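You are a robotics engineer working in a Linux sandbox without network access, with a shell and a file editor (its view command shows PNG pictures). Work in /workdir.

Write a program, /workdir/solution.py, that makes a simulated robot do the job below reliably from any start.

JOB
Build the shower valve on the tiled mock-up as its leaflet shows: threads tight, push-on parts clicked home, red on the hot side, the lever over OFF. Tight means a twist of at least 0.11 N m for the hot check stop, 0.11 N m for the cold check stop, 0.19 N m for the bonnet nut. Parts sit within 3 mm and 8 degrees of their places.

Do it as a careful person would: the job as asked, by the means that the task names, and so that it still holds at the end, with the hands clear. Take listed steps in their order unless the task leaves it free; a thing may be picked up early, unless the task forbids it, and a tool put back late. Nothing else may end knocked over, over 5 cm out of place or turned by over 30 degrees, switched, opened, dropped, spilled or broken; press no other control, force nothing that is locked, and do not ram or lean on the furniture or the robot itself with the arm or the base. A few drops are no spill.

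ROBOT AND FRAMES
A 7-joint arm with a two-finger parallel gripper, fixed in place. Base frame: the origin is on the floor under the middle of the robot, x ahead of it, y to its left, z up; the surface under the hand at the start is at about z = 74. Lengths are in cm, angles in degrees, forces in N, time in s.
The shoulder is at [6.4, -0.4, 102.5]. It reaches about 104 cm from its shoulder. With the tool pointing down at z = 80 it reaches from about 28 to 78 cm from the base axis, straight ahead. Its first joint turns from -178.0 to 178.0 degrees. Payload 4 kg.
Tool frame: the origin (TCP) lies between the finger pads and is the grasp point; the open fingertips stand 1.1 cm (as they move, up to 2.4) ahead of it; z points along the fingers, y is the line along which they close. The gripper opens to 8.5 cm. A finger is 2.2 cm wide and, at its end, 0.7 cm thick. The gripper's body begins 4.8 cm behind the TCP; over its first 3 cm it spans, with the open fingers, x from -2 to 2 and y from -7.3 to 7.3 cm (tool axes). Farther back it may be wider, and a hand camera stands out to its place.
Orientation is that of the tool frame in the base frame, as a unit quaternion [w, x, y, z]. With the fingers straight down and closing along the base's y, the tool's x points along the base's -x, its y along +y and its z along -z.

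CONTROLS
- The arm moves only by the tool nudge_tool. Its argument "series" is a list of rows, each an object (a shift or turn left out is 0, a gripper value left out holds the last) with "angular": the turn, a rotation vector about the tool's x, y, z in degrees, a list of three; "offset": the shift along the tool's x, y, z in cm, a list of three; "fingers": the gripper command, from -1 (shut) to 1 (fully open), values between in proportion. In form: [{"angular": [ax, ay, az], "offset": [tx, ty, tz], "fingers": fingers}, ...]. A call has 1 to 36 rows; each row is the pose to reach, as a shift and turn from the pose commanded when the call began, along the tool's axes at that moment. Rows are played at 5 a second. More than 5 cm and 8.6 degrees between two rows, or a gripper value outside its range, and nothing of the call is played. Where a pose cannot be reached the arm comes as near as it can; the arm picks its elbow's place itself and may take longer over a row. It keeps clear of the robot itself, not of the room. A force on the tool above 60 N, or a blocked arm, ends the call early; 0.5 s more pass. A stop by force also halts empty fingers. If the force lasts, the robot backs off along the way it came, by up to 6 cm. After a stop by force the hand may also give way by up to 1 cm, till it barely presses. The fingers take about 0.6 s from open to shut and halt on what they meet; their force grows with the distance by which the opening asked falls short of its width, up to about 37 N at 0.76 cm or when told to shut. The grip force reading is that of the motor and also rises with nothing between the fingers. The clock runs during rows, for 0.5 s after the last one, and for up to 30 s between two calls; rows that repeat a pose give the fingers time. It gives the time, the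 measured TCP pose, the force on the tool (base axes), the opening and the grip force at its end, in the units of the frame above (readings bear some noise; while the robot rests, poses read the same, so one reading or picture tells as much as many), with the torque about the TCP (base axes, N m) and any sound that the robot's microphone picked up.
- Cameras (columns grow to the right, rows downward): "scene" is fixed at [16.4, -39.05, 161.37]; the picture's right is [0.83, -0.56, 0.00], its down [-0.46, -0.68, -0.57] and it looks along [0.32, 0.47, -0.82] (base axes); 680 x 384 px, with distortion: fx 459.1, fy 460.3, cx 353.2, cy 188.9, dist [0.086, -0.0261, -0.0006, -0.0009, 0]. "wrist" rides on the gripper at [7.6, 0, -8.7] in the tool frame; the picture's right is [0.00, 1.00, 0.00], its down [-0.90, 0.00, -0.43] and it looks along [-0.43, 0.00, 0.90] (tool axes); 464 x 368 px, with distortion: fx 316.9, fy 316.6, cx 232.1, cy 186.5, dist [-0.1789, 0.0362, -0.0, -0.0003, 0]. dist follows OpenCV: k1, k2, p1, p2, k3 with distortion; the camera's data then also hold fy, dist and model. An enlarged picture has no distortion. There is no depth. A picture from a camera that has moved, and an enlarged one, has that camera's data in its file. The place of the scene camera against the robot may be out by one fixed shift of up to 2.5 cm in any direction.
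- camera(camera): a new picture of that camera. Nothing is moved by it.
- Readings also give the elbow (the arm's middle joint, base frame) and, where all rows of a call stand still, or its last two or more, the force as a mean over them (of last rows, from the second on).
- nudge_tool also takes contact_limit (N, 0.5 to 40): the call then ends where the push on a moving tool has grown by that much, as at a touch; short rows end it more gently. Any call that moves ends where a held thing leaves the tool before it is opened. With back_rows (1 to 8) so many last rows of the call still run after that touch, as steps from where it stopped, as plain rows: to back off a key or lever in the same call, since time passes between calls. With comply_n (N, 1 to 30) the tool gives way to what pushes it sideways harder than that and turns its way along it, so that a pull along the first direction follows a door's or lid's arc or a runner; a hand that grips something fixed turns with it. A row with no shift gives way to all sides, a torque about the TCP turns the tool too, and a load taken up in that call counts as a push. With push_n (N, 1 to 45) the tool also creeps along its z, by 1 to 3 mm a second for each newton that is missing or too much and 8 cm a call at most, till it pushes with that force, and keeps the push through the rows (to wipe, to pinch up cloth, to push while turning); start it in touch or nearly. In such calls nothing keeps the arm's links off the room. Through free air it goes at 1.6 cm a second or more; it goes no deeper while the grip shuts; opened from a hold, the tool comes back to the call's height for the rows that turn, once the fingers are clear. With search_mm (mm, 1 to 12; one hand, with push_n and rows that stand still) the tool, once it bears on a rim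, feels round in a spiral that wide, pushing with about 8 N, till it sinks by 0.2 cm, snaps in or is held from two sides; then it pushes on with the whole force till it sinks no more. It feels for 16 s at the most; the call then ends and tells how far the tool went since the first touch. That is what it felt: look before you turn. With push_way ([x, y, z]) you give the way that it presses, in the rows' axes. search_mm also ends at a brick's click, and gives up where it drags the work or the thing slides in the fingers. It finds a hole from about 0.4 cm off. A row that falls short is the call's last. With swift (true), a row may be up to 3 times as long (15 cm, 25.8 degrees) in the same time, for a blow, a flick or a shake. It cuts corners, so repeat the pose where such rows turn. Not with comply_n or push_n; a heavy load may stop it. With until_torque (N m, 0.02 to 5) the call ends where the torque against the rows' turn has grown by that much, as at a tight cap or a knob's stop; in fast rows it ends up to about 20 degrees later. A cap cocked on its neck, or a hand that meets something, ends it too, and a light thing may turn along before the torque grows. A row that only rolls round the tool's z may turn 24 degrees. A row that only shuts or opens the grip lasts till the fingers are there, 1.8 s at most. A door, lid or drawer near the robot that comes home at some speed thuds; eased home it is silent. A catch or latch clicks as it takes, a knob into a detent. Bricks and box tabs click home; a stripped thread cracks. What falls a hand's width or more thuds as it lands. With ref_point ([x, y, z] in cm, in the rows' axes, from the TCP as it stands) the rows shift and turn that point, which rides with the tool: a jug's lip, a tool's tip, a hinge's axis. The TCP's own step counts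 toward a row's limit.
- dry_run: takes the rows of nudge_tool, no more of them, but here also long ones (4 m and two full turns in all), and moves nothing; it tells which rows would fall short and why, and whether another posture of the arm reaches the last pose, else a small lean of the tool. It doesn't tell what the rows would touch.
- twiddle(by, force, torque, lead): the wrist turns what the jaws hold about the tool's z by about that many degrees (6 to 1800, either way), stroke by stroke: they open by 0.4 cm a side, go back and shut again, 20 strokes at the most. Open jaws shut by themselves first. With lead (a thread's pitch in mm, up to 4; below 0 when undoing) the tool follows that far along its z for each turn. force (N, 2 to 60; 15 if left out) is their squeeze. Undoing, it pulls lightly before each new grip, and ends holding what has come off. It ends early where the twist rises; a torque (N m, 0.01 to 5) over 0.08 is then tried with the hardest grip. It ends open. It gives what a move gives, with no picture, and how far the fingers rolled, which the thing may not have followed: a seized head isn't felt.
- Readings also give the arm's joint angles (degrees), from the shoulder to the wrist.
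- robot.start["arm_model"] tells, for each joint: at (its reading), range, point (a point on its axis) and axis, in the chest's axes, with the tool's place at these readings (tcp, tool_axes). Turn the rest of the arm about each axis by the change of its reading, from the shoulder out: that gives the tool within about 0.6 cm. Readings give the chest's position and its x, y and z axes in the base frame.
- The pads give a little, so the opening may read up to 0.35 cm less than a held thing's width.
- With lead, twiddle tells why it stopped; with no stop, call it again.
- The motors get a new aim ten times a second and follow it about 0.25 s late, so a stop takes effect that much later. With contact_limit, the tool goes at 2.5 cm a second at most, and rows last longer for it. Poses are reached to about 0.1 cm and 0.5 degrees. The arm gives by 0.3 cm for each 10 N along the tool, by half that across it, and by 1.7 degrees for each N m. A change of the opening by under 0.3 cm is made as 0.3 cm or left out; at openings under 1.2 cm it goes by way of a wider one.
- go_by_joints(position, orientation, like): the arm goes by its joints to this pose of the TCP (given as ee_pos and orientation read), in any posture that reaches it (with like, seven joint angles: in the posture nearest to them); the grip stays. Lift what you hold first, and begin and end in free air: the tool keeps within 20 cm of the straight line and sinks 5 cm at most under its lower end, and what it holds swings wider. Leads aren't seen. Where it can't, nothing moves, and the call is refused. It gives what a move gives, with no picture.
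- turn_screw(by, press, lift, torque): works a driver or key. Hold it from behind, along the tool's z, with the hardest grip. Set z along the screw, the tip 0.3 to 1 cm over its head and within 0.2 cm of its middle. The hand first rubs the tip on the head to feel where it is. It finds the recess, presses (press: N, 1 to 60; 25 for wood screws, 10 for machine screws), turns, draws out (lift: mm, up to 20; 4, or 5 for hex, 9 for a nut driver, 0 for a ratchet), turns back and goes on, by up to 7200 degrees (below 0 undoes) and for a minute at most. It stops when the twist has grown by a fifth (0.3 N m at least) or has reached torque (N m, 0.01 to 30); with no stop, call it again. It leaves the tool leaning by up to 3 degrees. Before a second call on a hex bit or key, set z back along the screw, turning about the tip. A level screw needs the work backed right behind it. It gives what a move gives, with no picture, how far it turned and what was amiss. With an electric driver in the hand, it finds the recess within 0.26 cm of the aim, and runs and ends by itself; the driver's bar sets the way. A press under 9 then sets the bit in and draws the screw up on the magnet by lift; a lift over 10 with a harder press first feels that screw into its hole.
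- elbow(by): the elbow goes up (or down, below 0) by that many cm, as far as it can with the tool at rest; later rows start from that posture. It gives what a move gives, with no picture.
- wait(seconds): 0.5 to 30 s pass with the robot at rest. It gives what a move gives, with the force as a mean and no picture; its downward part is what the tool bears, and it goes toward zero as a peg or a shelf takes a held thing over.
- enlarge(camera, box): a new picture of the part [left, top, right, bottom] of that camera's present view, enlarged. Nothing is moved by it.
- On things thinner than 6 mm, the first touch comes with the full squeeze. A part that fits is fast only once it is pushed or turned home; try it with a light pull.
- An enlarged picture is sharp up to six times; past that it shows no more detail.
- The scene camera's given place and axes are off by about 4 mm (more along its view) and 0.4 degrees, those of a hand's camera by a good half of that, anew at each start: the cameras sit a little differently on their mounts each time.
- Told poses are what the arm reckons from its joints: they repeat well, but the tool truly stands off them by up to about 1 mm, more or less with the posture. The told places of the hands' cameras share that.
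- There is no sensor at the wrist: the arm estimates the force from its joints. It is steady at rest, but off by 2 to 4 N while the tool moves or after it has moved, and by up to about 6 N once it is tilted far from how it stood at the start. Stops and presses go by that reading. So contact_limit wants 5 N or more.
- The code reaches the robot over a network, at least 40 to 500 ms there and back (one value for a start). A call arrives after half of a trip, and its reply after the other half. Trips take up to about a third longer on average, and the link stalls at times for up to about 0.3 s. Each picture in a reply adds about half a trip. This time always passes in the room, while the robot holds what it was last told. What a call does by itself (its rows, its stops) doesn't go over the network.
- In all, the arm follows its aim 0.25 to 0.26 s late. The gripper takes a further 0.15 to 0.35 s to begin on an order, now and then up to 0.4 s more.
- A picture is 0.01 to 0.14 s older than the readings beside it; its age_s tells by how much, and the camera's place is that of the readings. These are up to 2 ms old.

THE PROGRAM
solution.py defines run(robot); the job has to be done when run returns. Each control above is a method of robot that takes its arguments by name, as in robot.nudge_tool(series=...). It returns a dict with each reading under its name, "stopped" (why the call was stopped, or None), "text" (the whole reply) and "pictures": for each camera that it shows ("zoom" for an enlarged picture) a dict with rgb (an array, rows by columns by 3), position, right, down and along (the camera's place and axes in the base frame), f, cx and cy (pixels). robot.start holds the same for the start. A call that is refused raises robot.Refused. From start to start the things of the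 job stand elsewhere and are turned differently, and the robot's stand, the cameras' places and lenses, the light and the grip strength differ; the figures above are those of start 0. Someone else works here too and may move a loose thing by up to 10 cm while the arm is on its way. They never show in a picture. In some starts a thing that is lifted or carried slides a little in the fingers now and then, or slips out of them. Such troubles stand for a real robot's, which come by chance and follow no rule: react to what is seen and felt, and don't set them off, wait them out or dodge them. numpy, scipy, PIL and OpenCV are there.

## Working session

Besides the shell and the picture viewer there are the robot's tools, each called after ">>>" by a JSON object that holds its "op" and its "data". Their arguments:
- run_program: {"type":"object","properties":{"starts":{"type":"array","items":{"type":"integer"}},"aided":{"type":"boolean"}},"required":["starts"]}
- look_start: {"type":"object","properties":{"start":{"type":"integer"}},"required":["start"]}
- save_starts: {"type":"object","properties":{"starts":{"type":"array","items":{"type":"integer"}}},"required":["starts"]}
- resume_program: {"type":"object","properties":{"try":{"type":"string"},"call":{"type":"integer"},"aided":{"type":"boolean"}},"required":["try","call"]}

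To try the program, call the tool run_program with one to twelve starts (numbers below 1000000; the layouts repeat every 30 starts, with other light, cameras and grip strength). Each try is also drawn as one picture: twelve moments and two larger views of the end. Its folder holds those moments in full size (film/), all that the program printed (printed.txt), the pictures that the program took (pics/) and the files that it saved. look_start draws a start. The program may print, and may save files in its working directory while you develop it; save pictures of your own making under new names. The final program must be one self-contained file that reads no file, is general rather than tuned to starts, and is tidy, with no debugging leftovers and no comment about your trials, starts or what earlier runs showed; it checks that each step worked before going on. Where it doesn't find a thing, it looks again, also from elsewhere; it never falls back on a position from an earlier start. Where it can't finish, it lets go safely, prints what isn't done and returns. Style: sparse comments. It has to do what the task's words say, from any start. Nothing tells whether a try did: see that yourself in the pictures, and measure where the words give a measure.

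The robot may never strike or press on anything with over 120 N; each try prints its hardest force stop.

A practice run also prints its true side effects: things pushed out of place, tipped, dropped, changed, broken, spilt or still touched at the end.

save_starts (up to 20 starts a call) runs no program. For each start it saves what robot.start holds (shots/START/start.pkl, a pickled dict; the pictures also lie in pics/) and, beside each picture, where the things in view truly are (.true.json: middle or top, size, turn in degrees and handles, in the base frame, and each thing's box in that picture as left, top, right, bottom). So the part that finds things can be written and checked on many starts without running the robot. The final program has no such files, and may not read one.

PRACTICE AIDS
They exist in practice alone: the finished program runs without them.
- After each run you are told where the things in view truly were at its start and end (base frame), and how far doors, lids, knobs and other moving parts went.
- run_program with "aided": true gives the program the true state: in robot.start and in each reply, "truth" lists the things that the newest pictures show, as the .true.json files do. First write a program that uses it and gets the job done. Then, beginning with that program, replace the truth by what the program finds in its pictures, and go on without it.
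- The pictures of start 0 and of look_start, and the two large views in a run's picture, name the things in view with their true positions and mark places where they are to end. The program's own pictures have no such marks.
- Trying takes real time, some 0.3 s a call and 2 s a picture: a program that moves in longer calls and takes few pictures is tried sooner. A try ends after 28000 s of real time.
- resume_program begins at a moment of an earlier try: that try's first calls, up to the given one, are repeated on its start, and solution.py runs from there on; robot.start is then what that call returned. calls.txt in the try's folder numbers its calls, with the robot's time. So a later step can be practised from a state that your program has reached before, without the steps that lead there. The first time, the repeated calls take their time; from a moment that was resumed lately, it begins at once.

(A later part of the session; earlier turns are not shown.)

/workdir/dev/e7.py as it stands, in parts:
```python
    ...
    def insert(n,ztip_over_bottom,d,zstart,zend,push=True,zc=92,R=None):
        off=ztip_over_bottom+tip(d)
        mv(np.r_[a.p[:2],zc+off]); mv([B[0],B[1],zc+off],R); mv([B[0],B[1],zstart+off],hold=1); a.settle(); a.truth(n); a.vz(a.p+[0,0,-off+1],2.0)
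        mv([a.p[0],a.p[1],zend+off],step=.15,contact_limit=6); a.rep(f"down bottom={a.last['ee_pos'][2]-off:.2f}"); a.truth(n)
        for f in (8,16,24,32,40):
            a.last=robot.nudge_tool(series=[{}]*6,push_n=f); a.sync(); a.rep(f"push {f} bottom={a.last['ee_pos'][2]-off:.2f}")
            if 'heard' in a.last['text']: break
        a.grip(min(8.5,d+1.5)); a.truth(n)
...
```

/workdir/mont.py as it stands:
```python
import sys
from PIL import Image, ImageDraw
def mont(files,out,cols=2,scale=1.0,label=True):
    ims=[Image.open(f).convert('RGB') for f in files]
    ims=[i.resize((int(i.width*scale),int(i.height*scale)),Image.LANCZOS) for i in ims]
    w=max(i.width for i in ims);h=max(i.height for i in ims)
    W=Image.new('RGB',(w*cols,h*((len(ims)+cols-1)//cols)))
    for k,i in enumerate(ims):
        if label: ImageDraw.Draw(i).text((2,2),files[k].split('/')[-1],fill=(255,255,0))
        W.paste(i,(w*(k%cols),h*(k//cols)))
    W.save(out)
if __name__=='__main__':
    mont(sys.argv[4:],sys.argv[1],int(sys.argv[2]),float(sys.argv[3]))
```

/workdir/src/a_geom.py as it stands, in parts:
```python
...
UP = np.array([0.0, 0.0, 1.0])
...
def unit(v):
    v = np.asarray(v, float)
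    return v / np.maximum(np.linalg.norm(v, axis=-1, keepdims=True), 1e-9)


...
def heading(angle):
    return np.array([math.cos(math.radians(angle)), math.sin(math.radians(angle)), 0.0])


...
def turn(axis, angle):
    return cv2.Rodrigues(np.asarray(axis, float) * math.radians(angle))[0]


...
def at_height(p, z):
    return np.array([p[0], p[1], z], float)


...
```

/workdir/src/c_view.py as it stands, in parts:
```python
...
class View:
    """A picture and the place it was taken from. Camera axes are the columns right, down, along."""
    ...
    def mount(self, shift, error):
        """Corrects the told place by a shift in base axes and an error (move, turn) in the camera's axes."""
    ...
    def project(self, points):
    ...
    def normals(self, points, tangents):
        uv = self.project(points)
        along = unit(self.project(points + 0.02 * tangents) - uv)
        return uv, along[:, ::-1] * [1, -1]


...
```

>>> {"op": "run_program", "data": {"starts": [1,2,3,4,5,6,7,8], "aided": true}}

```text
start 1: the program ran to its end; ended at 40 s after 32 calls; force stops 0; side effects: none; picture: runs/012_start1/film.png
truly, at the start (base frame, cm): scald limit ring middle [50.9, -40.6, 74.8], turned 62.0 degrees; chrome sleeve middle [83.9, -28.4, 76.5], turned -55.0 degrees; shower trim plate middle [49.9, 23.8, 75.6], turned -60.0 degrees; hot check stop middle [58.2, -22.0, 75.0], turned -113.0 degrees; cold check stop middle [42.8, -39.7, 75.0], turned 79.0 degrees; mixer cartridge middle [64.7, -31.9, 75.7], turned -125.0 degrees; bonnet nut middle [62.2, -44.2, 75.3], turned 40.0 degrees; handle spline middle [51.0, -24.6, 74.9], turned 107.0 degrees; shower lever middle [76.9, 28.9, 75.8], turned -133.0 degrees; index cap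 middle [36.2, -11.1, 74.7], turned 112.0 degrees; shower valve leaflet middle [83.4, -0.2, 87.3], turned -86.0 degrees
truly, at the end (base frame, cm): scald limit ring middle [50.9, -40.6, 74.8], turned 62.0 degrees; chrome sleeve middle [83.9, -28.4, 76.5], turned -55.0 degrees; shower trim plate middle [49.9, 23.8, 75.6], turned -60.0 degrees; hot check stop middle [58.2, -22.0, 75.0], turned -113.0 degrees; cold check stop middle [42.8, -39.7, 75.0], turned 79.0 degrees; mixer cartridge middle [64.7, -31.9, 75.7], turned -125.0 degrees; bonnet nut middle [62.2, -44.2, 75.3], turned 40.0 degrees; handle spline middle [51.0, -24.6, 74.9], turned 107.0 degrees; shower lever middle [76.9, 28.9, 75.8], turned -133.0 degrees; index cap middle [36.2, -11.1, 74.7], turned 112.0 degrees; shower valve leaflet middle [83.4, -0.2, 87.3], turned -86.0 degrees
DBG fit [ 5.9971e+01 -1.9810e+00 -9.5800e-01  1.8800e-01 -1.3200e-01 -5.4000e-02
 -2.7300e-01 -2.6400e-01  6.9800e-01] [-0.036  0.068 -0.024] 527 0.0365 332

start 2: the program ran to its end; ended at 43 s after 33 calls; force stops 0; side effects: none; picture: runs/012_start2/film.png
truly, at the start (base frame, cm): scald limit ring middle [73.9, -13.9, 74.8], turned -155.0 degrees; chrome sleeve middle [69.7, -23.6, 76.5], turned 113.0 degrees; shower trim plate middle [51.1, 21.9, 75.6], turned -173.0 degrees; hot check stop middle [44.8, -20.9, 75.0], turned 120.0 degrees; cold check stop middle [68.3, -11.1, 75.0], turned 155.0 degrees; mixer cartridge middle [57.8, -21.1, 75.7], turned 157.0 degrees; bonnet nut middle [47.3, 2.1, 75.3], turned -106.0 degrees; handle spline middle [53.4, -10.3, 74.9], turned -148.0 degrees; shower lever middle [82.8, 32.8, 75.8], turned -155.0 degrees; index cap middle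 [79.1, -36.2, 74.7], turned 137.0 degrees
truly, at the end (base frame, cm): scald limit ring middle [73.9, -13.9, 74.8], turned -155.0 degrees; chrome sleeve middle [69.7, -23.6, 76.5], turned 113.0 degrees; shower trim plate middle [51.1, 21.9, 75.6], turned -173.0 degrees; hot check stop middle [44.8, -20.9, 75.0], turned 120.0 degrees; cold check stop middle [68.3, -11.1, 75.0], turned 155.0 degrees; mixer cartridge middle [57.8, -21.1, 75.7], turned 157.0 degrees; bonnet nut middle [47.3, 2.1, 75.3], turned -106.0 degrees; handle spline middle [53.4, -10.3, 74.9], turned -148.0 degrees; shower lever middle [82.8, 32.8, 75.8], turned -155.0 degrees; index cap middle [79.1, -36.2, 74.7], turned 137.0 degrees; shower valve leaflet middle [90.7, -1.1, 87.3], turned -90.0 degrees
DBG fit [ 6.5022e+01  2.9680e+00  1.1600e-01 -6.4000e-02  5.5000e-02  1.2300e-01
 -3.3700e-01 -4.0000e-03 -1.2400e-01] [ 0.073  0.02  -0.005] 520 0.0321 363

start 3: the program ran to its end; ended at 37 s after 33 calls; force stops 0; side effects: none; picture: runs/012_start3/film.png
truly, at the start (base frame, cm): scald limit ring middle [26.7, -35.9, 74.8], turned 121.0 degrees; chrome sleeve middle [8.5, -57.2, 76.5], turned 59.0 degrees; shower trim plate middle [49.5, -20.7, 75.6], turned -39.0 degrees; hot check stop middle [23.2, -67.5, 75.0], turned 13.0 degrees; cold check stop middle [35.1, -64.2, 75.0], turned 131.0 degrees; mixer cartridge middle [30.8, -79.9, 75.7], turned -171.0 degrees; bonnet nut middle [21.1, -60.4, 75.3], turned -91.0 degrees; shower lever middle [64.0, -33.7, 75.8], turned 119.0 degrees; index cap middle [27.5, -40.9, 74.7], turned -145.0 degrees; hammer arrestor middle [76.5, -14.0, 78.9], turned -135.0 degrees; air fill nipple middle [71.6,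 -9.1, 77.4], turned -135.0 degrees; test gauge middle [81.5, -19.0, 78.6], turned -135.0 degrees; blue riser pipe middle [76.2, -4.4, 77.6], turned -135.0 degrees
truly, at the end (base frame, cm): scald limit ring middle [26.7, -35.9, 74.8], turned 121.0 degrees; chrome sleeve middle [8.5, -57.2, 76.5], turned 59.0 degrees; shower trim plate middle [49.5, -20.7, 75.6], turned -39.0 degrees; hot check stop middle [23.2, -67.5, 75.0], turned 13.0 degrees; cold check stop middle [35.1, -64.2, 75.0], turned 131.0 degrees; mixer cartridge middle [30.8, -79.9, 75.7], turned -171.0 degrees; bonnet nut middle [21.1, -60.4, 75.3], turned -91.0 degrees; handle spline middle [49.9, -59.2, 74.9], turned 135.0 degrees; shower lever middle [64.0, -33.7, 75.8], turned 119.0 degrees; index cap middle [27.5, -40.9, 74.7], turned -145.0 degrees; shower valve leaflet middle [62.8, -68.4, 87.3], turned -133.0 degrees
DBG fit [ 4.4626e+01 -4.7370e+01 -4.5097e+01  1.2500e-01  5.4000e-02 -9.4000e-02
 -3.0000e-03 -2.0000e-02  1.0600e-01] [ 0.043 -0.101  0.002] 551 0.0282 401

start 4: the program ran to its end; ended at 50 s after 33 calls; force stops 0; side effects: none; picture: runs/012_start4/film.png
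truly, at the start (base frame, cm): scald limit ring middle [71.4, -8.3, 74.8], turned 132.0 degrees; chrome sleeve middle [54.2, -20.7, 76.5], turned -128.0 degrees; shower trim plate middle [57.0, 27.5, 75.6], turned 43.0 degrees; hot check stop middle [46.7, -17.8, 75.0], turned 144.0 degrees; cold check stop middle [65.5, -13.4, 75.0], turned 12.0 degrees; mixer cartridge middle [52.9, -10.9, 75.7], turned -175.0 degrees; bonnet nut middle [63.1, -27.6, 75.3], turned 147.0 degrees; handle spline middle [46.6, -3.4, 74.9], turned 174.0 degrees; shower lever middle [77.5, 25.6, 75.8], turned -134.0 degrees; index cap middle [46.1, -22.8, 74.7], turned 85.0 degrees; blue pex stub middle [31.7, -64.8, 88.8], turned -175.0 degrees
truly, at the end (base frame, cm): scald limit ring middle [71.4, -8.3, 74.8], turned 132.0 degrees; chrome sleeve middle [54.2, -20.7, 76.5], turned -128.0 degrees; shower trim plate middle [57.0, 27.5, 75.6], turned 43.0 degrees; hot check stop middle [46.7, -17.8, 75.0], turned 144.0 degrees; cold check stop middle [65.5, -13.4, 75.0], turned 12.0 degrees; mixer cartridge middle [52.9, -10.9, 75.7], turned -175.0 degrees; bonnet nut middle [63.1, -27.6, 75.3], turned 147.0 degrees; handle spline middle [46.6, -3.4, 74.9], turned 174.0 degrees; shower lever middle [77.5, 25.6, 75.8], turned -134.0 degrees; index cap middle [46.1, -22.8, 74.7], turned 85.0 degrees; shower valve leaflet middle [87.9, -3.8, 87.3], turned -89.0 degrees
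DBG fit [ 6.0034e+01  8.0060e+00  3.6000e-02  1.7100e-01  4.0000e-02 -3.5200e-01
 -2.1500e-01 -8.7000e-02 -2.7800e-01] [ 0.003 -0.098  0.016] 480 0.0301 339

start 5: the program ran to its end; ended at 39 s after 32 calls; force stops 0; side effects: none; picture: runs/012_start5/film.png
truly, at the start (base frame, cm): scald limit ring middle [52.1, -20.7, 74.8], turned -89.0 degrees; chrome sleeve middle [45.4, -11.4, 76.5], turned -36.0 degrees; shower trim plate middle [46.3, 18.8, 75.6], turned 108.0 degrees; hot check stop middle [60.2, -20.6, 75.0], turned -118.0 degrees; cold check stop middle [56.2, -38.7, 75.0], turned -16.0 degrees; mixer cartridge middle [82.1, -19.7, 75.7], turned -105.0 degrees; bonnet nut middle [71.1, -19.0, 75.3], turned -153.0 degrees; handle spline middle [83.6, -31.9, 74.9], turned -146.0 degrees; shower lever middle [72.3, 19.5, 75.8], turned -166.0 degrees; index cap middle [53.1, -33.3, 74.7], turned -99.0 degrees
truly, at the end (base frame, cm): scald limit ring middle [52.1, -20.7, 74.8], turned -89.0 degrees; chrome sleeve middle [45.4, -11.4, 76.5], turned -36.0 degrees; shower trim plate middle [46.3, 18.8, 75.6], turned 108.0 degrees; hot check stop middle [60.2, -20.6, 75.0], turned -118.0 degrees; cold check stop middle [56.2, -38.7, 75.0], turned -16.0 degrees; mixer cartridge middle [82.1, -19.7, 75.7], turned -105.0 degrees; bonnet nut middle [71.1, -19.0, 75.3], turned -153.0 degrees; handle spline middle [83.6, -31.9, 74.9], turned -146.0 degrees; shower lever middle [72.3, 19.5, 75.8], turned -166.0 degrees; index cap middle [53.1, -33.3, 74.7], turned -99.0 degrees; shower valve leaflet middle [91.3, 11.2, 87.3], turned -88.0 degrees
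DBG fit [ 6.4946e+01  2.9810e+00 -4.9100e-01  1.9000e-02  5.5000e-02 -2.8000e-02
  3.1000e-02 -7.0000e-03  5.1200e-01] [0.019 0.066 0.001] 559 0.0314 378

start 6: the program ran to its end; ended at 44 s after 33 calls; force stops 0; side effects: none; picture: runs/012_start6/film.png
truly, at the start (base frame, cm): scald limit ring middle [15.8, -52.0, 74.8], turned -86.0 degrees; chrome sleeve middle [39.7, -61.8, 76.5], turned 113.0 degrees; shower trim plate middle [58.4, -17.0, 75.6], turned 70.0 degrees; hot check stop middle [23.9, -67.9, 75.0], turned 166.0 degrees; cold check stop middle [30.0, -51.7, 75.0], turned 44.0 degrees; mixer cartridge middle [30.1, -29.0, 75.7], turned -27.0 degrees; bonnet nut middle [16.7, -43.4, 75.3], turned 53.0 degrees; handle spline middle [21.8, -37.5, 74.9], turned -177.0 degrees; shower lever middle [82.2, -19.1, 75.8], turned 79.0 degrees; index cap middle [32.0, -47.6, 74.7], turned -92.0 degrees; shower valve leaflet middle [71.1, -56.0, 87.3], turned -136.0 degrees
truly, at the end (base frame, cm): scald limit ring middle [15.8, -52.0, 74.8], turned -86.0 degrees; chrome sleeve middle [39.7, -61.8, 76.5], turned 113.0 degrees; shower trim plate middle [58.4, -17.0, 75.6], turned 70.0 degrees; hot check stop middle [23.9, -67.9, 75.0], turned 166.0 degrees; cold check stop middle [30.0, -51.7, 75.0], turned 44.0 degrees; mixer cartridge middle [30.1, -29.0, 75.7], turned -27.0 degrees; bonnet nut middle [16.7, -43.4, 75.3], turned 53.0 degrees; handle spline middle [21.8, -37.5, 74.9], turned -177.0 degrees; shower lever middle [82.2, -19.1, 75.8], turned 79.0 degrees; index cap middle [32.0, -47.6, 74.7], turned -92.0 degrees; shower valve leaflet middle [71.1, -56.0, 87.3], turned -136.0 degrees
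DBG fit [ 5.1632e+01 -4.0303e+01 -4.4888e+01  9.1000e-02  3.5000e-02 -2.2200e-01
  1.1900e-01  8.1000e-02 -1.2000e-02] [ 0.116  0.011 -0.004] 546 0.0304 390

start 7: the program ran to its end; ended at 34 s after 31 calls; force stops 0; side effects: none; picture: runs/012_start7/film.png
truly, at the start (base frame, cm): scald limit ring middle [34.4, -24.9, 74.8], turned 60.0 degrees; chrome sleeve middle [45.9, -6.9, 76.5], turned 54.0 degrees; shower trim plate middle [43.4, 26.3, 75.6], turned -109.0 degrees; hot check stop middle [72.3, -24.6, 75.0], turned -121.0 degrees; cold check stop middle [73.0, -18.0, 75.0], turned 165.0 degrees; mixer cartridge middle [61.0, -24.1, 75.7], turned 26.0 degrees; bonnet nut middle [47.9, -36.2, 75.3], turned -100.0 degrees; handle spline middle [51.4, -30.3, 74.9], turned 111.0 degrees; shower lever middle [67.6, 20.7, 75.8], turned 18.0 degrees; index cap middle [57.2, -16.8, 74.7], turned 179.0 degrees; hammer arrestor middle [59.0, 44.2, 78.9], turned -90.0 degrees; air fill nipple middle [52.0, 44.2, 77.4], turned -90.0 degrees; test gauge middle [66.0, 44.2, 78.6], turned -90.0 degrees; blue riser pipe middle [52.0, 50.8, 77.6], turned -90.0 degrees; red riser pipe middle [59.0, 50.8, 77.6], turned -90.0 degrees; white riser pipe middle [66.0, 50.8, 77.6], turned -90.0 degrees
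truly, at the end (base frame, cm): scald limit ring middle [34.4, -24.9, 74.8], turned 60.0 degrees; chrome sleeve middle [45.9, -6.9, 76.5], turned 54.0 degrees; shower trim plate middle [43.4, 26.3, 75.6], turned -109.0 degrees; hot check stop middle [72.3, -24.6, 75.0], turned -121.0 degrees; cold check stop middle [73.0, -18.0, 75.0], turned 165.0 degrees; mixer cartridge middle [61.0, -24.1, 75.7], turned 26.0 degrees; bonnet nut middle [47.9, -36.2, 75.3], turned -100.0 degrees; handle spline middle [51.4, -30.3, 74.9], turned 111.0 degrees; shower lever middle [67.6, 20.7, 75.8], turned 18.0 degrees; index cap middle [57.2, -16.8, 74.7], turned 179.0 degrees; shower valve leaflet middle [88.9, -2.0, 87.3], turned -90.0 degrees
DBG fit [60.054 -1.971  0.296  0.113 -0.336  0.622  0.093  0.19  -0.355] [-0.079  0.047  0.002] 553 0.0317 379

start 8: the program crashed; ended at 46 s after 32 calls; force stops 0; side effects: none; picture: runs/012_start8/film.png
truly, at the start (base frame, cm): scald limit ring middle [21.1, -59.7, 74.8], turned -95.0 degrees; chrome sleeve middle [34.0, -44.7, 76.5], turned -10.0 degrees; shower trim plate middle [62.0, -10.7, 75.6], turned -100.0 degrees; hot check stop middle [35.8, -71.9, 75.0], turned -34.0 degrees; cold check stop middle [28.3, -60.7, 75.0], turned -88.0 degrees; mixer cartridge middle [40.2, -54.1, 75.7], turned 45.0 degrees; bonnet nut middle [23.8, -39.9, 75.3], turned -9.0 degrees; handle spline middle [52.6, -55.5, 74.9], turned 116.0 degrees; shower lever middle [72.9, -30.0, 75.8], turned -70.0 degrees; index cap middle [35.5, -63.3, 74.7], turned -167.0 degrees
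truly, at the end (base frame, cm): scald limit ring middle [21.1, -59.7, 74.8], turned -95.0 degrees; chrome sleeve middle [34.0, -44.7, 76.5], turned -10.0 degrees; shower trim plate middle [62.0, -10.7, 75.6], turned -100.0 degrees; hot check stop middle [35.8, -71.9, 75.0], turned -34.0 degrees; cold check stop middle [28.3, -60.7, 75.0], turned -88.0 degrees; mixer cartridge middle [40.2, -54.1, 75.7], turned 45.0 degrees; bonnet nut middle [23.8, -39.9, 75.3], turned -9.0 degrees; handle spline middle [52.6, -55.5, 74.9], turned 116.0 degrees; shower lever middle [72.9, -30.0, 75.8], turned -70.0 degrees; index cap middle [35.5, -63.3, 74.7], turned -167.0 degrees; shower valve leaflet middle [75.6, -57.2, 87.3], turned -135.0 degrees
DBG fit [ 5.5106e+01 -3.6715e+01 -4.4628e+01  7.0000e-02  3.6000e-02  3.7000e-02
 -1.7300e-01  8.6000e-02 -3.0800e-01] [-0.001  0.054  0.004] 564 0.0255 431
Traceback (most recent call last):
  File "solution.py", line 522, in run
    arm.travel(p, R, blocks); view = arm.look()
    ~~~~~~~~~~^^^^^^^^^^^^^^
  File "solution.py", line 436, in travel
    self.play(resampled([here] + poses) + [goal])
    ~~~~~~~~~^^^^^^^^^^^^^^^^^^^^^^^^^^^^^^^^^^^^
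  File "solution.py", line 371, in play
    raise Trouble("the arm fell short of its aim")
<run_path>.Trouble: the arm fell short of its aim
```

```bash
cd /workdir; grep -v view runs/012_start8/trace.txt | cut -c1-330; for s in 1 2 3 4 5 6 7 8; do python3 -c "
import pickle;print(pickle.load(open('shots/$s/start.pkl','rb'))['joint angles'])"; done
```

```text
  5.4 nudge 21 {} [49.35, -35.26, 103.18] [-26.5, 0.0] F [0.1, 1.1, -0.8] w 8.51 j3 -26.9 j7 2.5 
  8.6 nudge 12 {} [60.19, -31.98, 99.88] [53.7, -0.1] F [-2.7, -0.2, -0.9] w 8.51 j3 -40.2 j7 71.7 
  11.2 nudge 4 {} [56.62, -34.23, 92.72] [53.6, 0.0] F [-1.6, -0.3, -0.4] w 8.51 j3 -39.9 j7 70.8 
  15.2 nudge 14 {} [52.63, -34.75, 94.72] [-36.4, 25.1] F [-1.3, 1.3, -2.6] w 8.51 j3 -17.6 j7 -13.0 
  17.6 nudge 6 {} [57.33, -38.19, 90.61] [-36.4, -4.9] F [-1.2, 1.7, -1.0] w 8.51 j3 -14.1 j7 -4.2 
  21.7 nudge 14 {} [53.34, -38.73, 92.75] [233.7, -0.2] F [-0.6, 0.5, -1.5] w 8.51 j3 5.3 j7 -84.4 
  25.9 nudge 13 {} [31.84, -55.9, 104.86] [-44.6, 25.6] F [-1.2, 1.7, -2.0] w 8.51 j3 -32.5 j7 16.2 
  31.0 nudge 9 {} [17.61, -39.01, 104.86] [-44.6, 25.6] F [-1.6, 0.1, -1.7] w 8.51 j3 -37.8 j7 51.5 
  35.5 nudge 10 {} [37.28, -21.93, 104.84] [-44.4, 25.4] F [-2.0, 0.1, -2.8] w 8.51 j3 -64.3 j7 10.9 
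  38.9 nudge 11 {} [57.0, -1.92, 104.9] [-44.6, 25.6] F [-1.9, -0.1, -2.6] w 8.51 j3 -96.5 j7 -17.3 
  42.5 nudge 10 {} [72.62, -20.34, 104.88] [-44.6, 25.5] F [-1.0, 1.5, -2.9] w 8.51 j3 -113.7 j7 -8.0 
  45.7 nudge 11 {} [60.38, -34.47, 104.82] [-44.6, 25.6] F [-0.1, 1.6, -2.5] w 8.51 j3 -86.6 j7 26.5 ['out of reach, approached as far as the arm can: row 7 (row 7: joint 1 at its end (1 is at ']
[13.4, 20.9, 31.9, 84.3, -11.2, 78.0, -160.9]
[-15.7, 13.8, 29.9, 79.1, -6.8, 88.8, -135.1]
[-13.5, 27.2, 31.9, 75.6, -14.2, 80.9, -135.3]
[-17.9, 26.6, 29.8, 71.1, -12.9, 85.5, -134.0]
[-15.7, 27.1, 30.8, 74.5, -13.6, 82.0, -134.4]
[-29.2, 25.9, 17.4, 69.7, -7.5, 85.5, -134.5]
[22.4, 26.5, -18.4, 69.5, 8.1, 85.1, 140.4]
[-52.5, 15.1, 4.4, 80.2, -1.1, 84.8, -123.0]
```

```bash
cd /workdir; cat > dev/data.py <<'EOF'
import pickle, glob, sys, os, numpy as np, cv2
def load_src(extra=()):
    import types
    code = ''.join(open(f).read() for f in sorted(glob.glob('/workdir/src/*.py')) + list(extra))
    open('/tmp/lib_all.py', 'w').write(code)
    sys.path.insert(0, '/tmp'); import importlib, lib_all; importlib.reload(lib_all)
    return lib_all
def records(folder):
    out = []
    with open(os.path.join(folder, 'views.pkl'), 'rb') as f:
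        while True:
            try: out.append(pickle.load(f))
            except EOFError: return out
def view_of(L, rec):
    pic = dict(rec['picture']); pic['rgb'] = cv2.imdecode(rec['png'], cv2.IMREAD_UNCHANGED)
    v = L.View(pic).mount(rec['shift'], rec['error']); v.reading = rec['reading']; v.opening = rec['opening']; v.rec = rec
    return v
def save(name, tiles, cols):
    h = max(t.shape[0] for t in tiles); w = max(t.shape[1] for t in tiles)
    rows = -(-len(tiles) // cols); im = np.zeros((rows * h, cols * w, 3), np.uint8)
    for i, t in enumerate(tiles):
        if t.ndim == 2: t = np.dstack([t] * 3)
        im[i // cols * h:i // cols * h + t.shape[0], i % cols * w:i % cols * w + t.shape[1]] = t
    cv2.imwrite(name, im[..., ::-1])
EOF
cat > dev/v1.py <<'EOF'
import sys; sys.path.insert(0,'/workdir/dev')
from data import *
L = load_src()
runs = sorted(glob.glob('runs/011_*') + glob.glob('runs/012_*'))
names = sys.argv[1:]
tiles = []
for n in names:
  for r in runs:
    t = [view_of(L, x) for x in records(r) if x['tag'] and n in x['tag']]
    tiles.append(cv2.resize(t[0].rgb[:, 48:-48], (160, 160), interpolation=cv2.INTER_AREA) if t else np.zeros((160,160,3),np.uint8))
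save('pics/m.png', tiles, len(runs))
EOF
python3 dev/v1.py lever sleeve plate nut ring cartr spline index hot cold
```

```text
(no output)
```

View /workdir/pics/m.png

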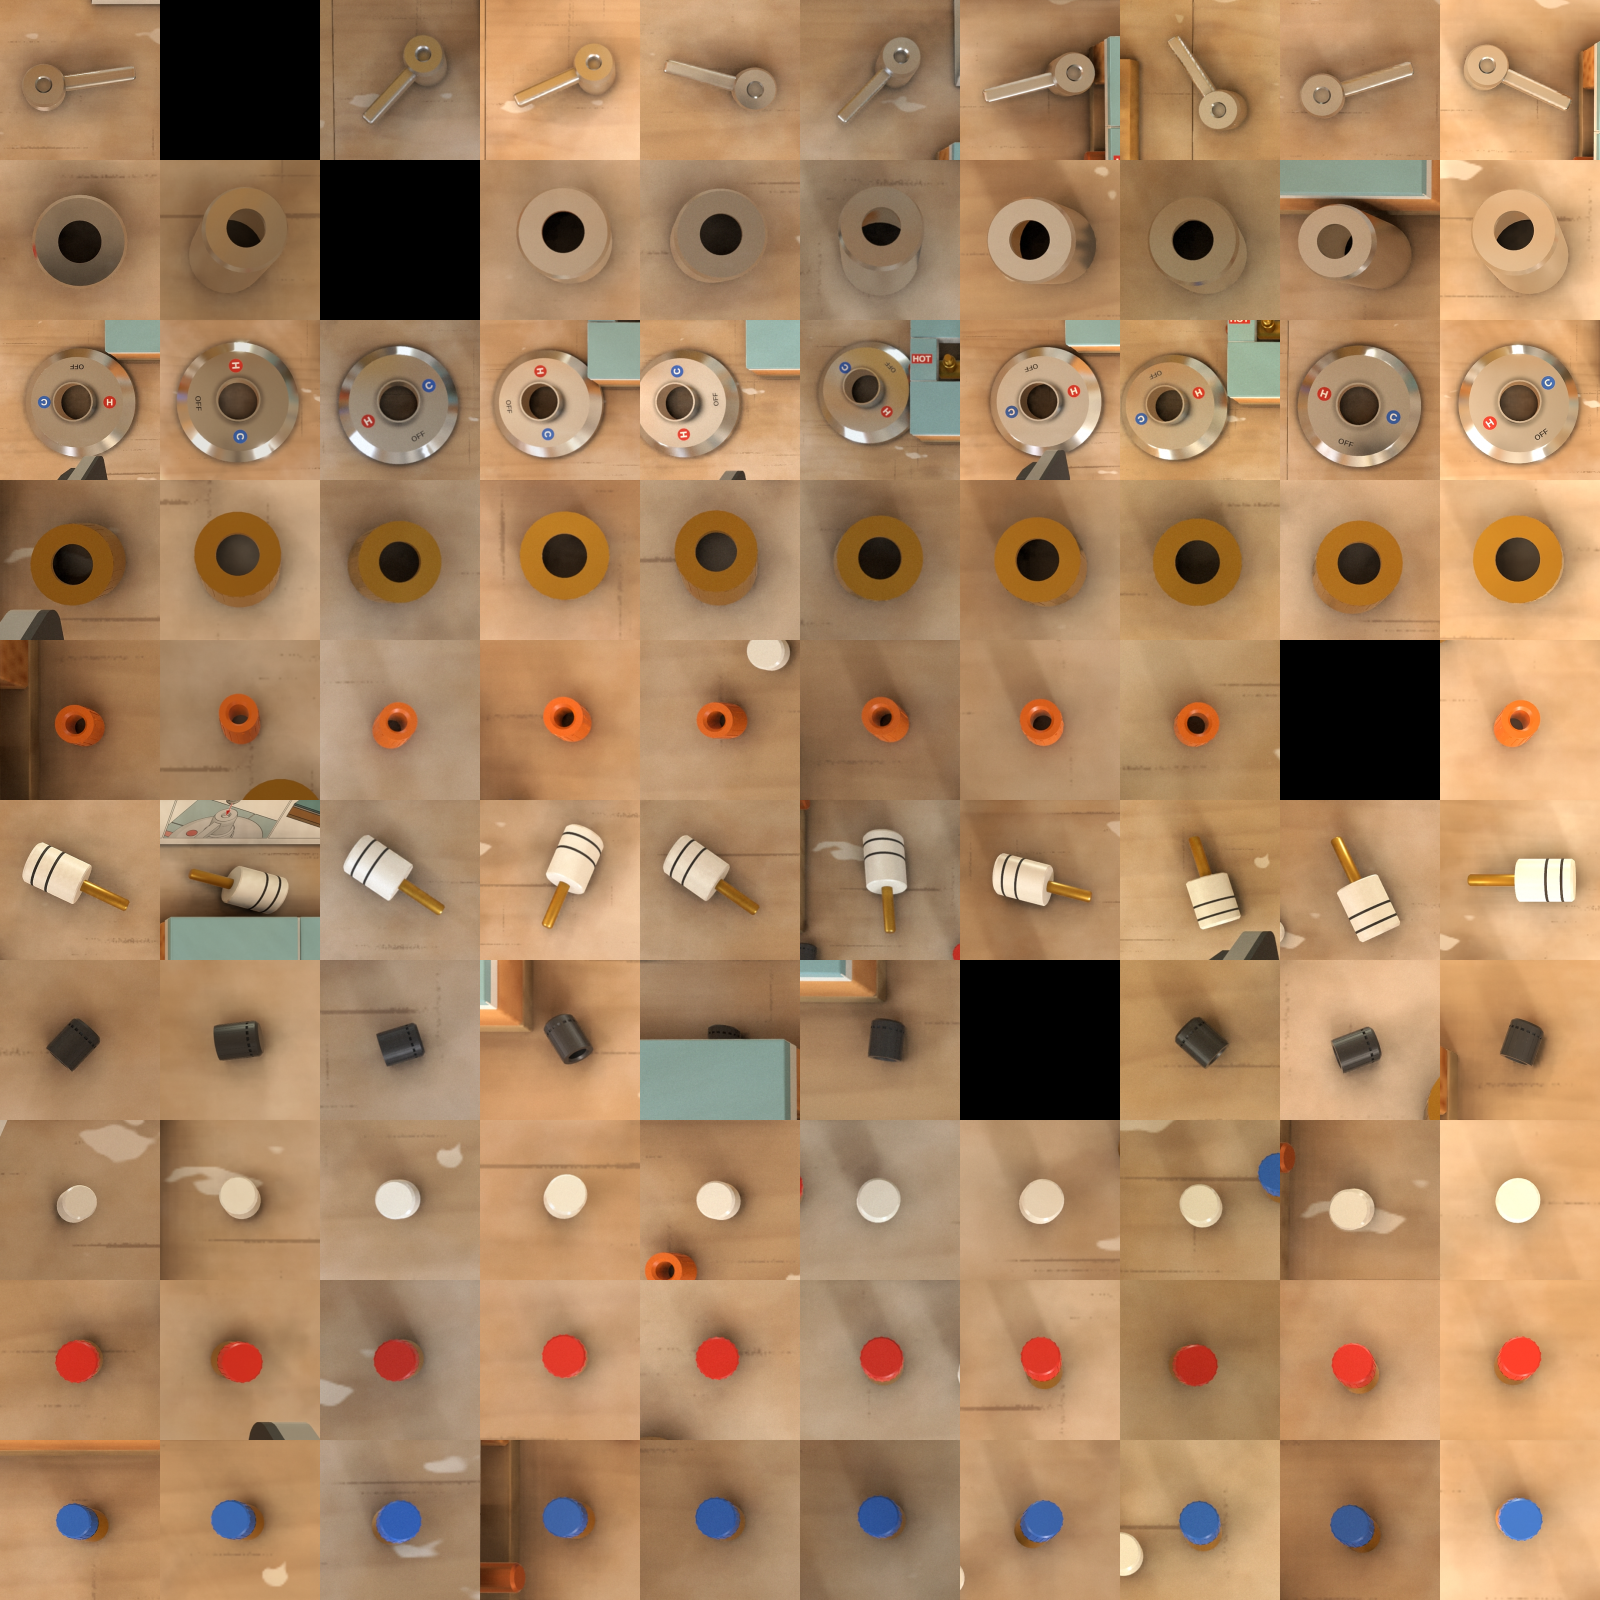

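```bash
cd /workdir; for r in 003 004 006 008 010; do echo $r $(ls runs/${r}_start0/pics/*zoom.png | wc -l); done; python3 mont.py pics/m.png 6 0.55 $(ls runs/003_start0/pics/*zoom.png | head -30)
```

```text
003 12
004 13
006 8
008 10
010 6
```

View /workdir/pics/m.png

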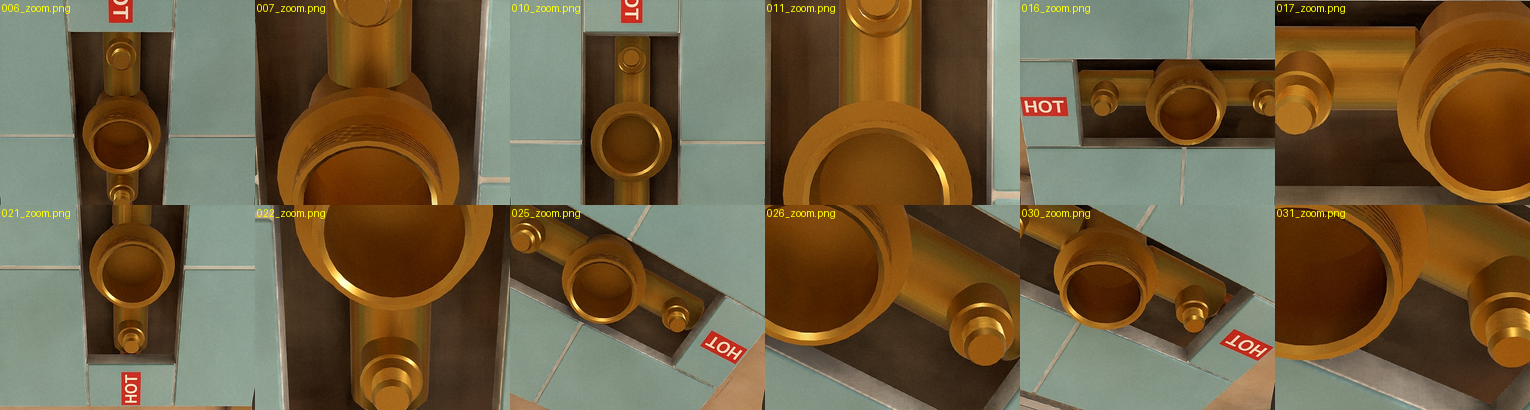

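```bash
cd /workdir; python3 mont.py pics/m.png 4 0.85 $(ls runs/004_start0/pics/*zoom.png | head -12);  python3 mont.py pics/m2.png 6 0.55 $(ls runs/006_start0/pics/*zoom.png runs/008_start0/pics/*zoom.png runs/010_start0/pics/*zoom.png)
```

```text
(no output)
```

View /workdir/pics/m.png

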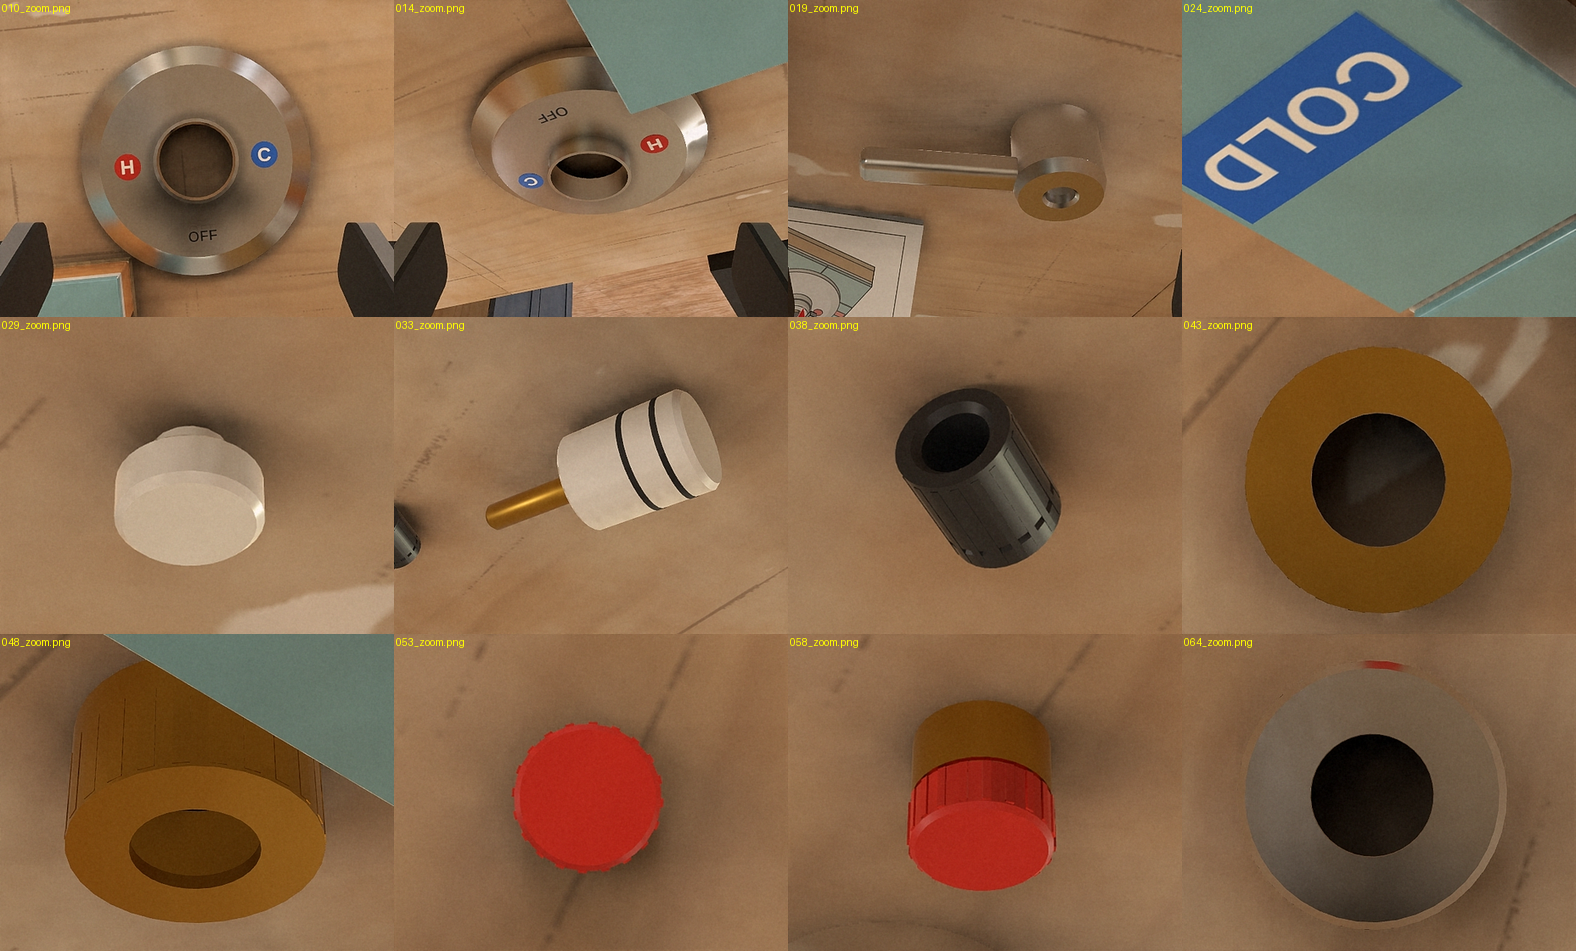

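View /workdir/pics/m2.png

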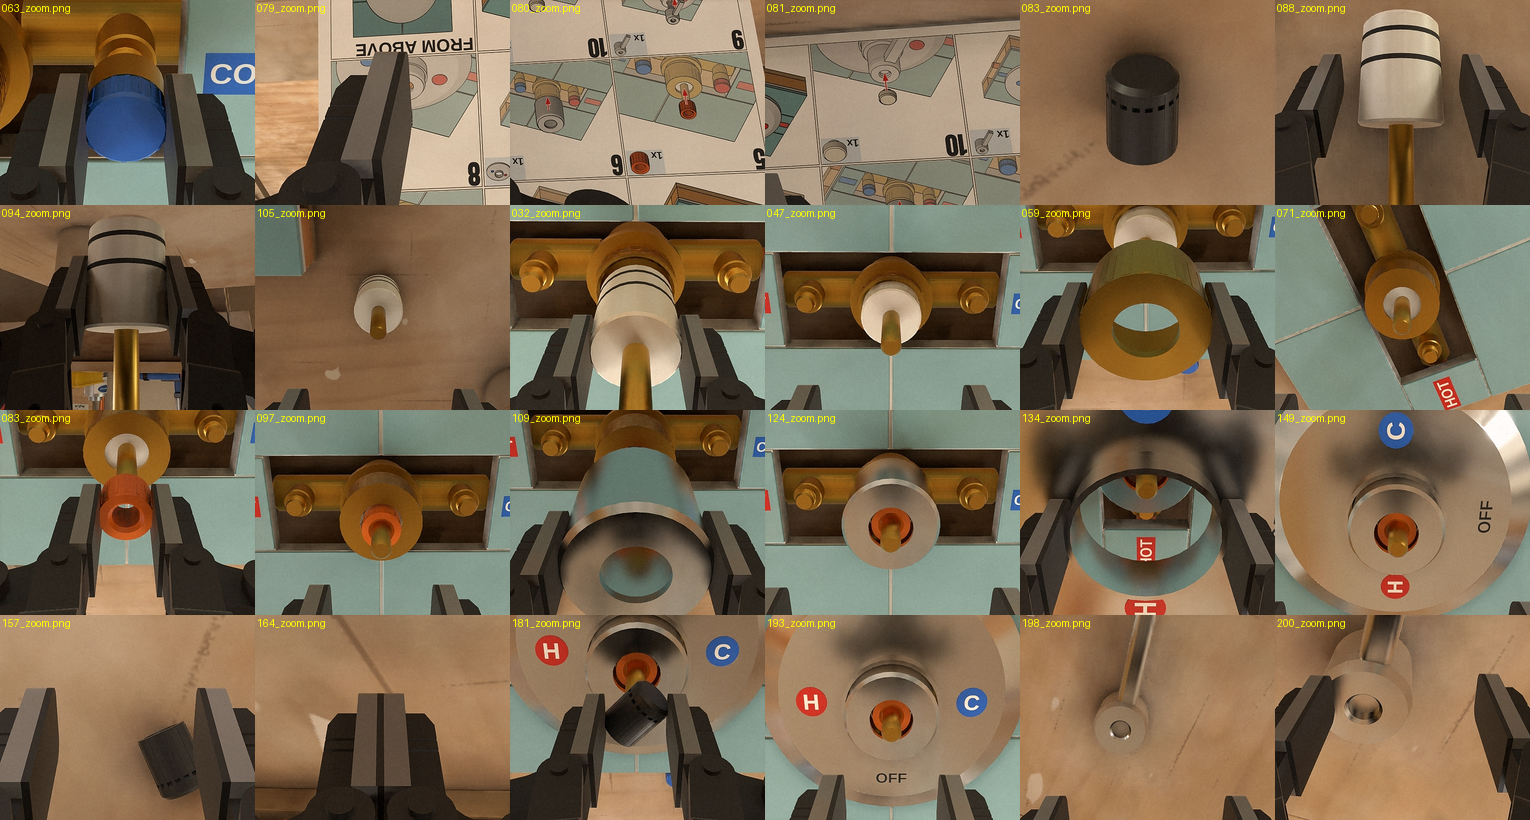

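```bash
cd /workdir; cat > src/b_parts.py <<'EOF'


# ---------------------------------------------------------------- the parts

class Lathe:
    """A turned body. Its profile runs from foot to top in rows of radius, height and the paint from there on."""

    def __init__(self, profile, p=(0, 0, 0), R=np.eye(3)):
        self.p, self.R = np.array(p, float), R
        self.corners = np.array([row[:2] for row in profile], float)
        self.paints = [row[2] for row in profile[:-1]]
        self.runs = np.diff(self.corners, axis=0)
        self.normals = unit(self.runs[:, ::-1] * [1, -1])

    def round(self, rh, angles):
        r, h = np.moveaxis(np.asarray(rh), -1, 0)
        return np.stack(np.broadcast_arrays(r * np.cos(angles), r * np.sin(angles), h), -1) @ self.R.T

    def edges(self, eye):
        """Points and tangents of the rims that face the eye and of the outline seen from it."""
        rows, local = [], (eye - self.p) @ self.R
        for i, corner in enumerate(self.corners):
            if corner[0] > 0:
                angles = np.linspace(0, 2 * np.pi, int(16 + 10 * corner[0] ** 0.7), endpoint=False)
                points = self.round(corner, angles) + self.p
                facing = [(self.round(n, angles) * unit(eye - points)).sum(1) for n in self.normals[max(i - 1, 0):i + 1]]
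                rows.append(np.hstack([points, self.round((1, 0), angles + np.pi / 2)])[np.max(facing, axis=0) > 0.08])
        for corner, run, normal in zip(self.corners, self.runs, self.normals):
            lean = (normal @ corner - normal[1] * local[2]) / max(normal[0] * math.hypot(*local[:2]), 1e-6)
            if run[1] > 0.4 and abs(lean) < 0.95:
                for angle in math.atan2(local[1], local[0]) + math.acos(lean) * np.array([1, -1]):
                    shares = np.linspace(0, 1, int(4 + 2.5 * run[1]))[1:-1, None]
                    points = self.round(corner + shares * run, angle) + self.p
                    rows.append(np.hstack([points, np.broadcast_to(self.round(unit(run), angle), points.shape)]))
        return np.vstack(rows)

    def patches(self, eye):
        """Points on the painted faces that the eye looks at, each with its paint's number."""
        rows = [np.zeros((0, 4))]
        for corner, run, normal, paint in zip(self.corners, self.runs, self.normals, self.paints):
            length = np.linalg.norm(run)
            if paint and length > 0.25:
                angles = np.linspace(0, 2 * np.pi, 14, endpoint=False)
                for share in np.linspace(0, 1, int(3 + length))[1:-1]:
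                    points = self.round(corner + share * run, angles) + self.p
                    facing = (self.round(normal, angles) * unit(eye - points)).sum(1) > 0.4
                    rows.append(np.column_stack([points, np.full(14, list(PAINTS).index(paint))])[facing])
        return np.vstack(rows)

    def holds(self, points):
        local = (points - self.p) @ self.R
        radius, height = self.corners.T
        widths = np.minimum(*(np.interp(local[..., 2] + dh, height + 1e-6 * np.arange(len(height)), radius, 0, 0)
                              for dh in (-0.03, 0.03)))
        return np.hypot(local[..., 0], local[..., 1]) < widths - 0.03


@dataclass(eq=False)
class Kind:
    """A part as built in: z is its axis, x its handle or the way to OFF, and the origin lies under its foot."""
    name: str
    bodies: list
    rests: tuple = ((0, 0), (90, 0), (180, 0))

    def __post_init__(self):
        angles = np.linspace(0, 2 * np.pi, 12, endpoint=False)
        self.hull = np.vstack([b.round(c, angles) + b.p for b in self.bodies for c in b.corners if c[0] > 0])
        self.radius, self.height = self.bodies[0].corners.max(0)
        self.keyed = len(self.bodies) > 1
        self.span = 2 * np.linalg.norm(self.hull - UP * self.height / 2, axis=1).max()

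    def resting(self, rest, middle, yaw, level):
        """The part lying in one of its ways (tipped by, spun by) on a level top."""
        R = turn(UP, yaw) @ turn([0, 1, 0], rest[0]) @ turn(UP, rest[1])
        return Part(self, at_height(middle - R[:, 2] * self.height / 2, level - (self.hull @ R[2]).min()), R)


@dataclass(eq=False)
class Part:
    kind: Kind
    p: np.ndarray
    R: np.ndarray
    score: float = 0.0

    @property
    def axis(self):
        return self.R[:, 2]

    @property
    def middle(self):
        return self.p + self.axis * self.kind.height / 2

    @property
    def hull(self):
        return self.kind.hull @ self.R.T + self.p

    def shifted(self, move, spin):
        R = turn(spin, 1) @ self.R
        return Part(self.kind, self.middle + move - R[:, 2] * self.kind.height / 2, R)

    def out_of(self, p, R):
        """From the axes of a frame to those that the frame is given in."""
        return Part(self.kind, p + R @ self.p, R @ self.R, self.score)

    def into(self, p, R):
        return self.out_of(-p @ R, R.T)

    def seen_from(self, eye):
        """Edge points, their tangents, painted points and their paints, less those that the part hides itself."""
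        bodies, local = self.kind.bodies, (eye - self.p) @ self.R

        def clear(rows):
            rays = rows[:, None, :3] + np.geomspace(0.06, 8, 22)[:, None] * unit(local - rows[:, :3])[:, None]
            return rows[~np.any([body.holds(rays).any(1) for body in bodies], axis=0)]

        edges = clear(np.vstack([body.edges(local) for body in bodies]))
        patches = clear(np.vstack([body.patches(local) for body in bodies]))
        return (edges[:, :3] @ self.R.T + self.p, edges[:, 3:] @ self.R.T,
                patches[:, :3] @ self.R.T + self.p, patches[:, 3].astype(int))


def check_stop(name, paint):
    return Kind(name, [Lathe([(0, 0, None), (0.6, 0, "brass"), (1.0, 0, "brass"), (1.0, 1.0, paint), (1.03, 1.9, paint),
                              (0.9, 2.0, paint), (0, 2.0)])])


def dot(paint, y):
    return Lathe([(0.95, 0, paint), (0.55, 0, paint), (0, 0)][::2], (0, y, 2.0))


PAINTS = {"red": 0, "blue": 0, "orange": 0, "brass": 0, "white": 0, "black": 0, "chrome": 0}
HOT_STOP, COLD_STOP = check_stop("hot check stop", "red"), check_stop("cold check stop", "blue")
CARTRIDGE = Kind("mixer cartridge", [Lathe([
    (0, 0, "white"), (1.55, 0, "white"), (1.75, 0.2, "white"), (1.75, 0.72, "black"), (1.75, 0.88, "white"),
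    (1.75, 1.82, "black"), (1.75, 1.98, "white"), (1.75, 4.5, "white"), (0.45, 4.5, "brass"), (0.45, 8.5, "brass"),
    (0, 8.5)])], rests=((90, 0), (0, 0)))
NUT = Kind("bonnet nut", [Lathe([(0, 0, None), (2.05, 0, "brass"), (2.3, 0, "brass"), (2.3, 2.7, "brass"),
                                 (1.15, 2.7, None), (0, 2.7)])])
RING = Kind("scald limit ring", [Lathe([(0, 0, None), (0.6, 0, "orange"), (1.0, 0, "orange"), (1.02, 1.5, "orange"),
                                        (0.92, 1.6, "orange"), (0.6, 1.6, None), (0, 1.6)])])
SLEEVE = Kind("chrome sleeve", [Lathe([(0, 0, None), (2.45, 0, None), (2.65, 0, "chrome"), (2.65, 4.85, None),
                                       (2.5, 5.0, "chrome"), (1.2, 5.0, None), (0, 5.0)])])
PLATE = Kind("trim plate", [Lathe([(0, 0, None), (8.5, 0, None), (8.5, 0.4, None), (7.0, 2.0, None), (2.95, 2.0, None),
                                   (2.95, 3.3, None), (2.7, 3.3, None), (0, 3.3)]), dot("red", -5.0), dot("blue", 5.0)],
             rests=((0, 0), (180, 0)))
SPLINE = Kind("handle spline", [Lathe([(0, 0, "black"), (0.5, 0, "black"), (0.62, 0, "black"), (0.9, 0, "black"),
                                       (0.9, 2.05, "black"), (0.75, 2.2, "black"), (0, 2.2)])],
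              rests=((90, 0), (0, 0), (180, 0)))
LEVER = Kind("lever", [Lathe([(0, 0, None), (1.0, 0, "chrome"), (2.0, 0, "chrome"), (2.0, 3.3, None), (1.8, 3.6, "chrome"),
                              (0.7, 3.6, None), (0, 3.6)]),
                       Lathe([(0.65, 0, "chrome"), (0.65, 6.5, None), (0, 6.5)], (2.0, 0, 2.8), turn([0, 1, 0], 90))],
             rests=((0, 0), (180, 0), (90, 80), (90, -80)))
CAP = Kind("index cap", [Lathe([(0, 0, "white"), (0.55, 0, "white"), (0.55, 0.7, "white"), (1.1, 0.7, "white"),
                                (1.1, 1.38, "white"), (0.98, 1.5, "white"), (0, 1.5)])])
KINDS = [HOT_STOP, COLD_STOP, CARTRIDGE, NUT, RING, SLEEVE, PLATE, SPLINE, LEVER, CAP]
EOF
cat > dev/tr.py <<'EOF'
from data import *
NAMES = {'hot check stop': 'HOT_STOP', 'cold check stop': 'COLD_STOP', 'mixer cartridge': 'CARTRIDGE', 'bonnet nut': 'NUT', 'scald limit ring': 'RING', 'chrome sleeve': 'SLEEVE', 'shower trim plate': 'PLATE', 'handle spline': 'SPLINE', 'shower lever': 'LEVER', 'index cap': 'CAP'}
def true_part(L, th):
    k = getattr(L, NAMES[th['name']]); c = np.array(th['centre'], float)
    rest = (90, 0) if th['tilt'] > 45 else (0, 0); yaw = th['yaw']
    if k is L.LEVER: yaw -= 90; c = c - 3.25 * L.heading(yaw)
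    if k is L.PLATE: yaw -= 90
    return k.resting(rest, c, yaw, 74.0)
def draw(L, v, part, scale=1, im=None, col=(0,255,0)):
    if im is None: im = cv2.resize(v.rgb, None, fx=scale, fy=scale, interpolation=cv2.INTER_CUBIC)
    e, t, pp, pa = part.seen_from(v.origin)
    for x, y in (v.project(e) + .5) * scale - .5: cv2.circle(im, (int(round(x*4)), int(round(y*4))), 4, col, -1, cv2.LINE_AA, 2)
    return im
EOF
cat > dev/v2.py <<'EOF'
import sys; sys.path.insert(0,'/workdir/dev')
from tr import *
L = load_src()
tiles = []
for x in records('runs/012_start2'):
    if x['tag'] and x['tag'].startswith('zoom'):
        v = view_of(L, x); th = [t for t in x['truth'] if t['name'] == x['tag'][5:]][0]
        tiles.append(draw(L, v, true_part(L, th))[:, 48:-48])
save('pics/m.png', tiles, 5)
EOF
python3 dev/v2.py
```

```text
(no output)
```

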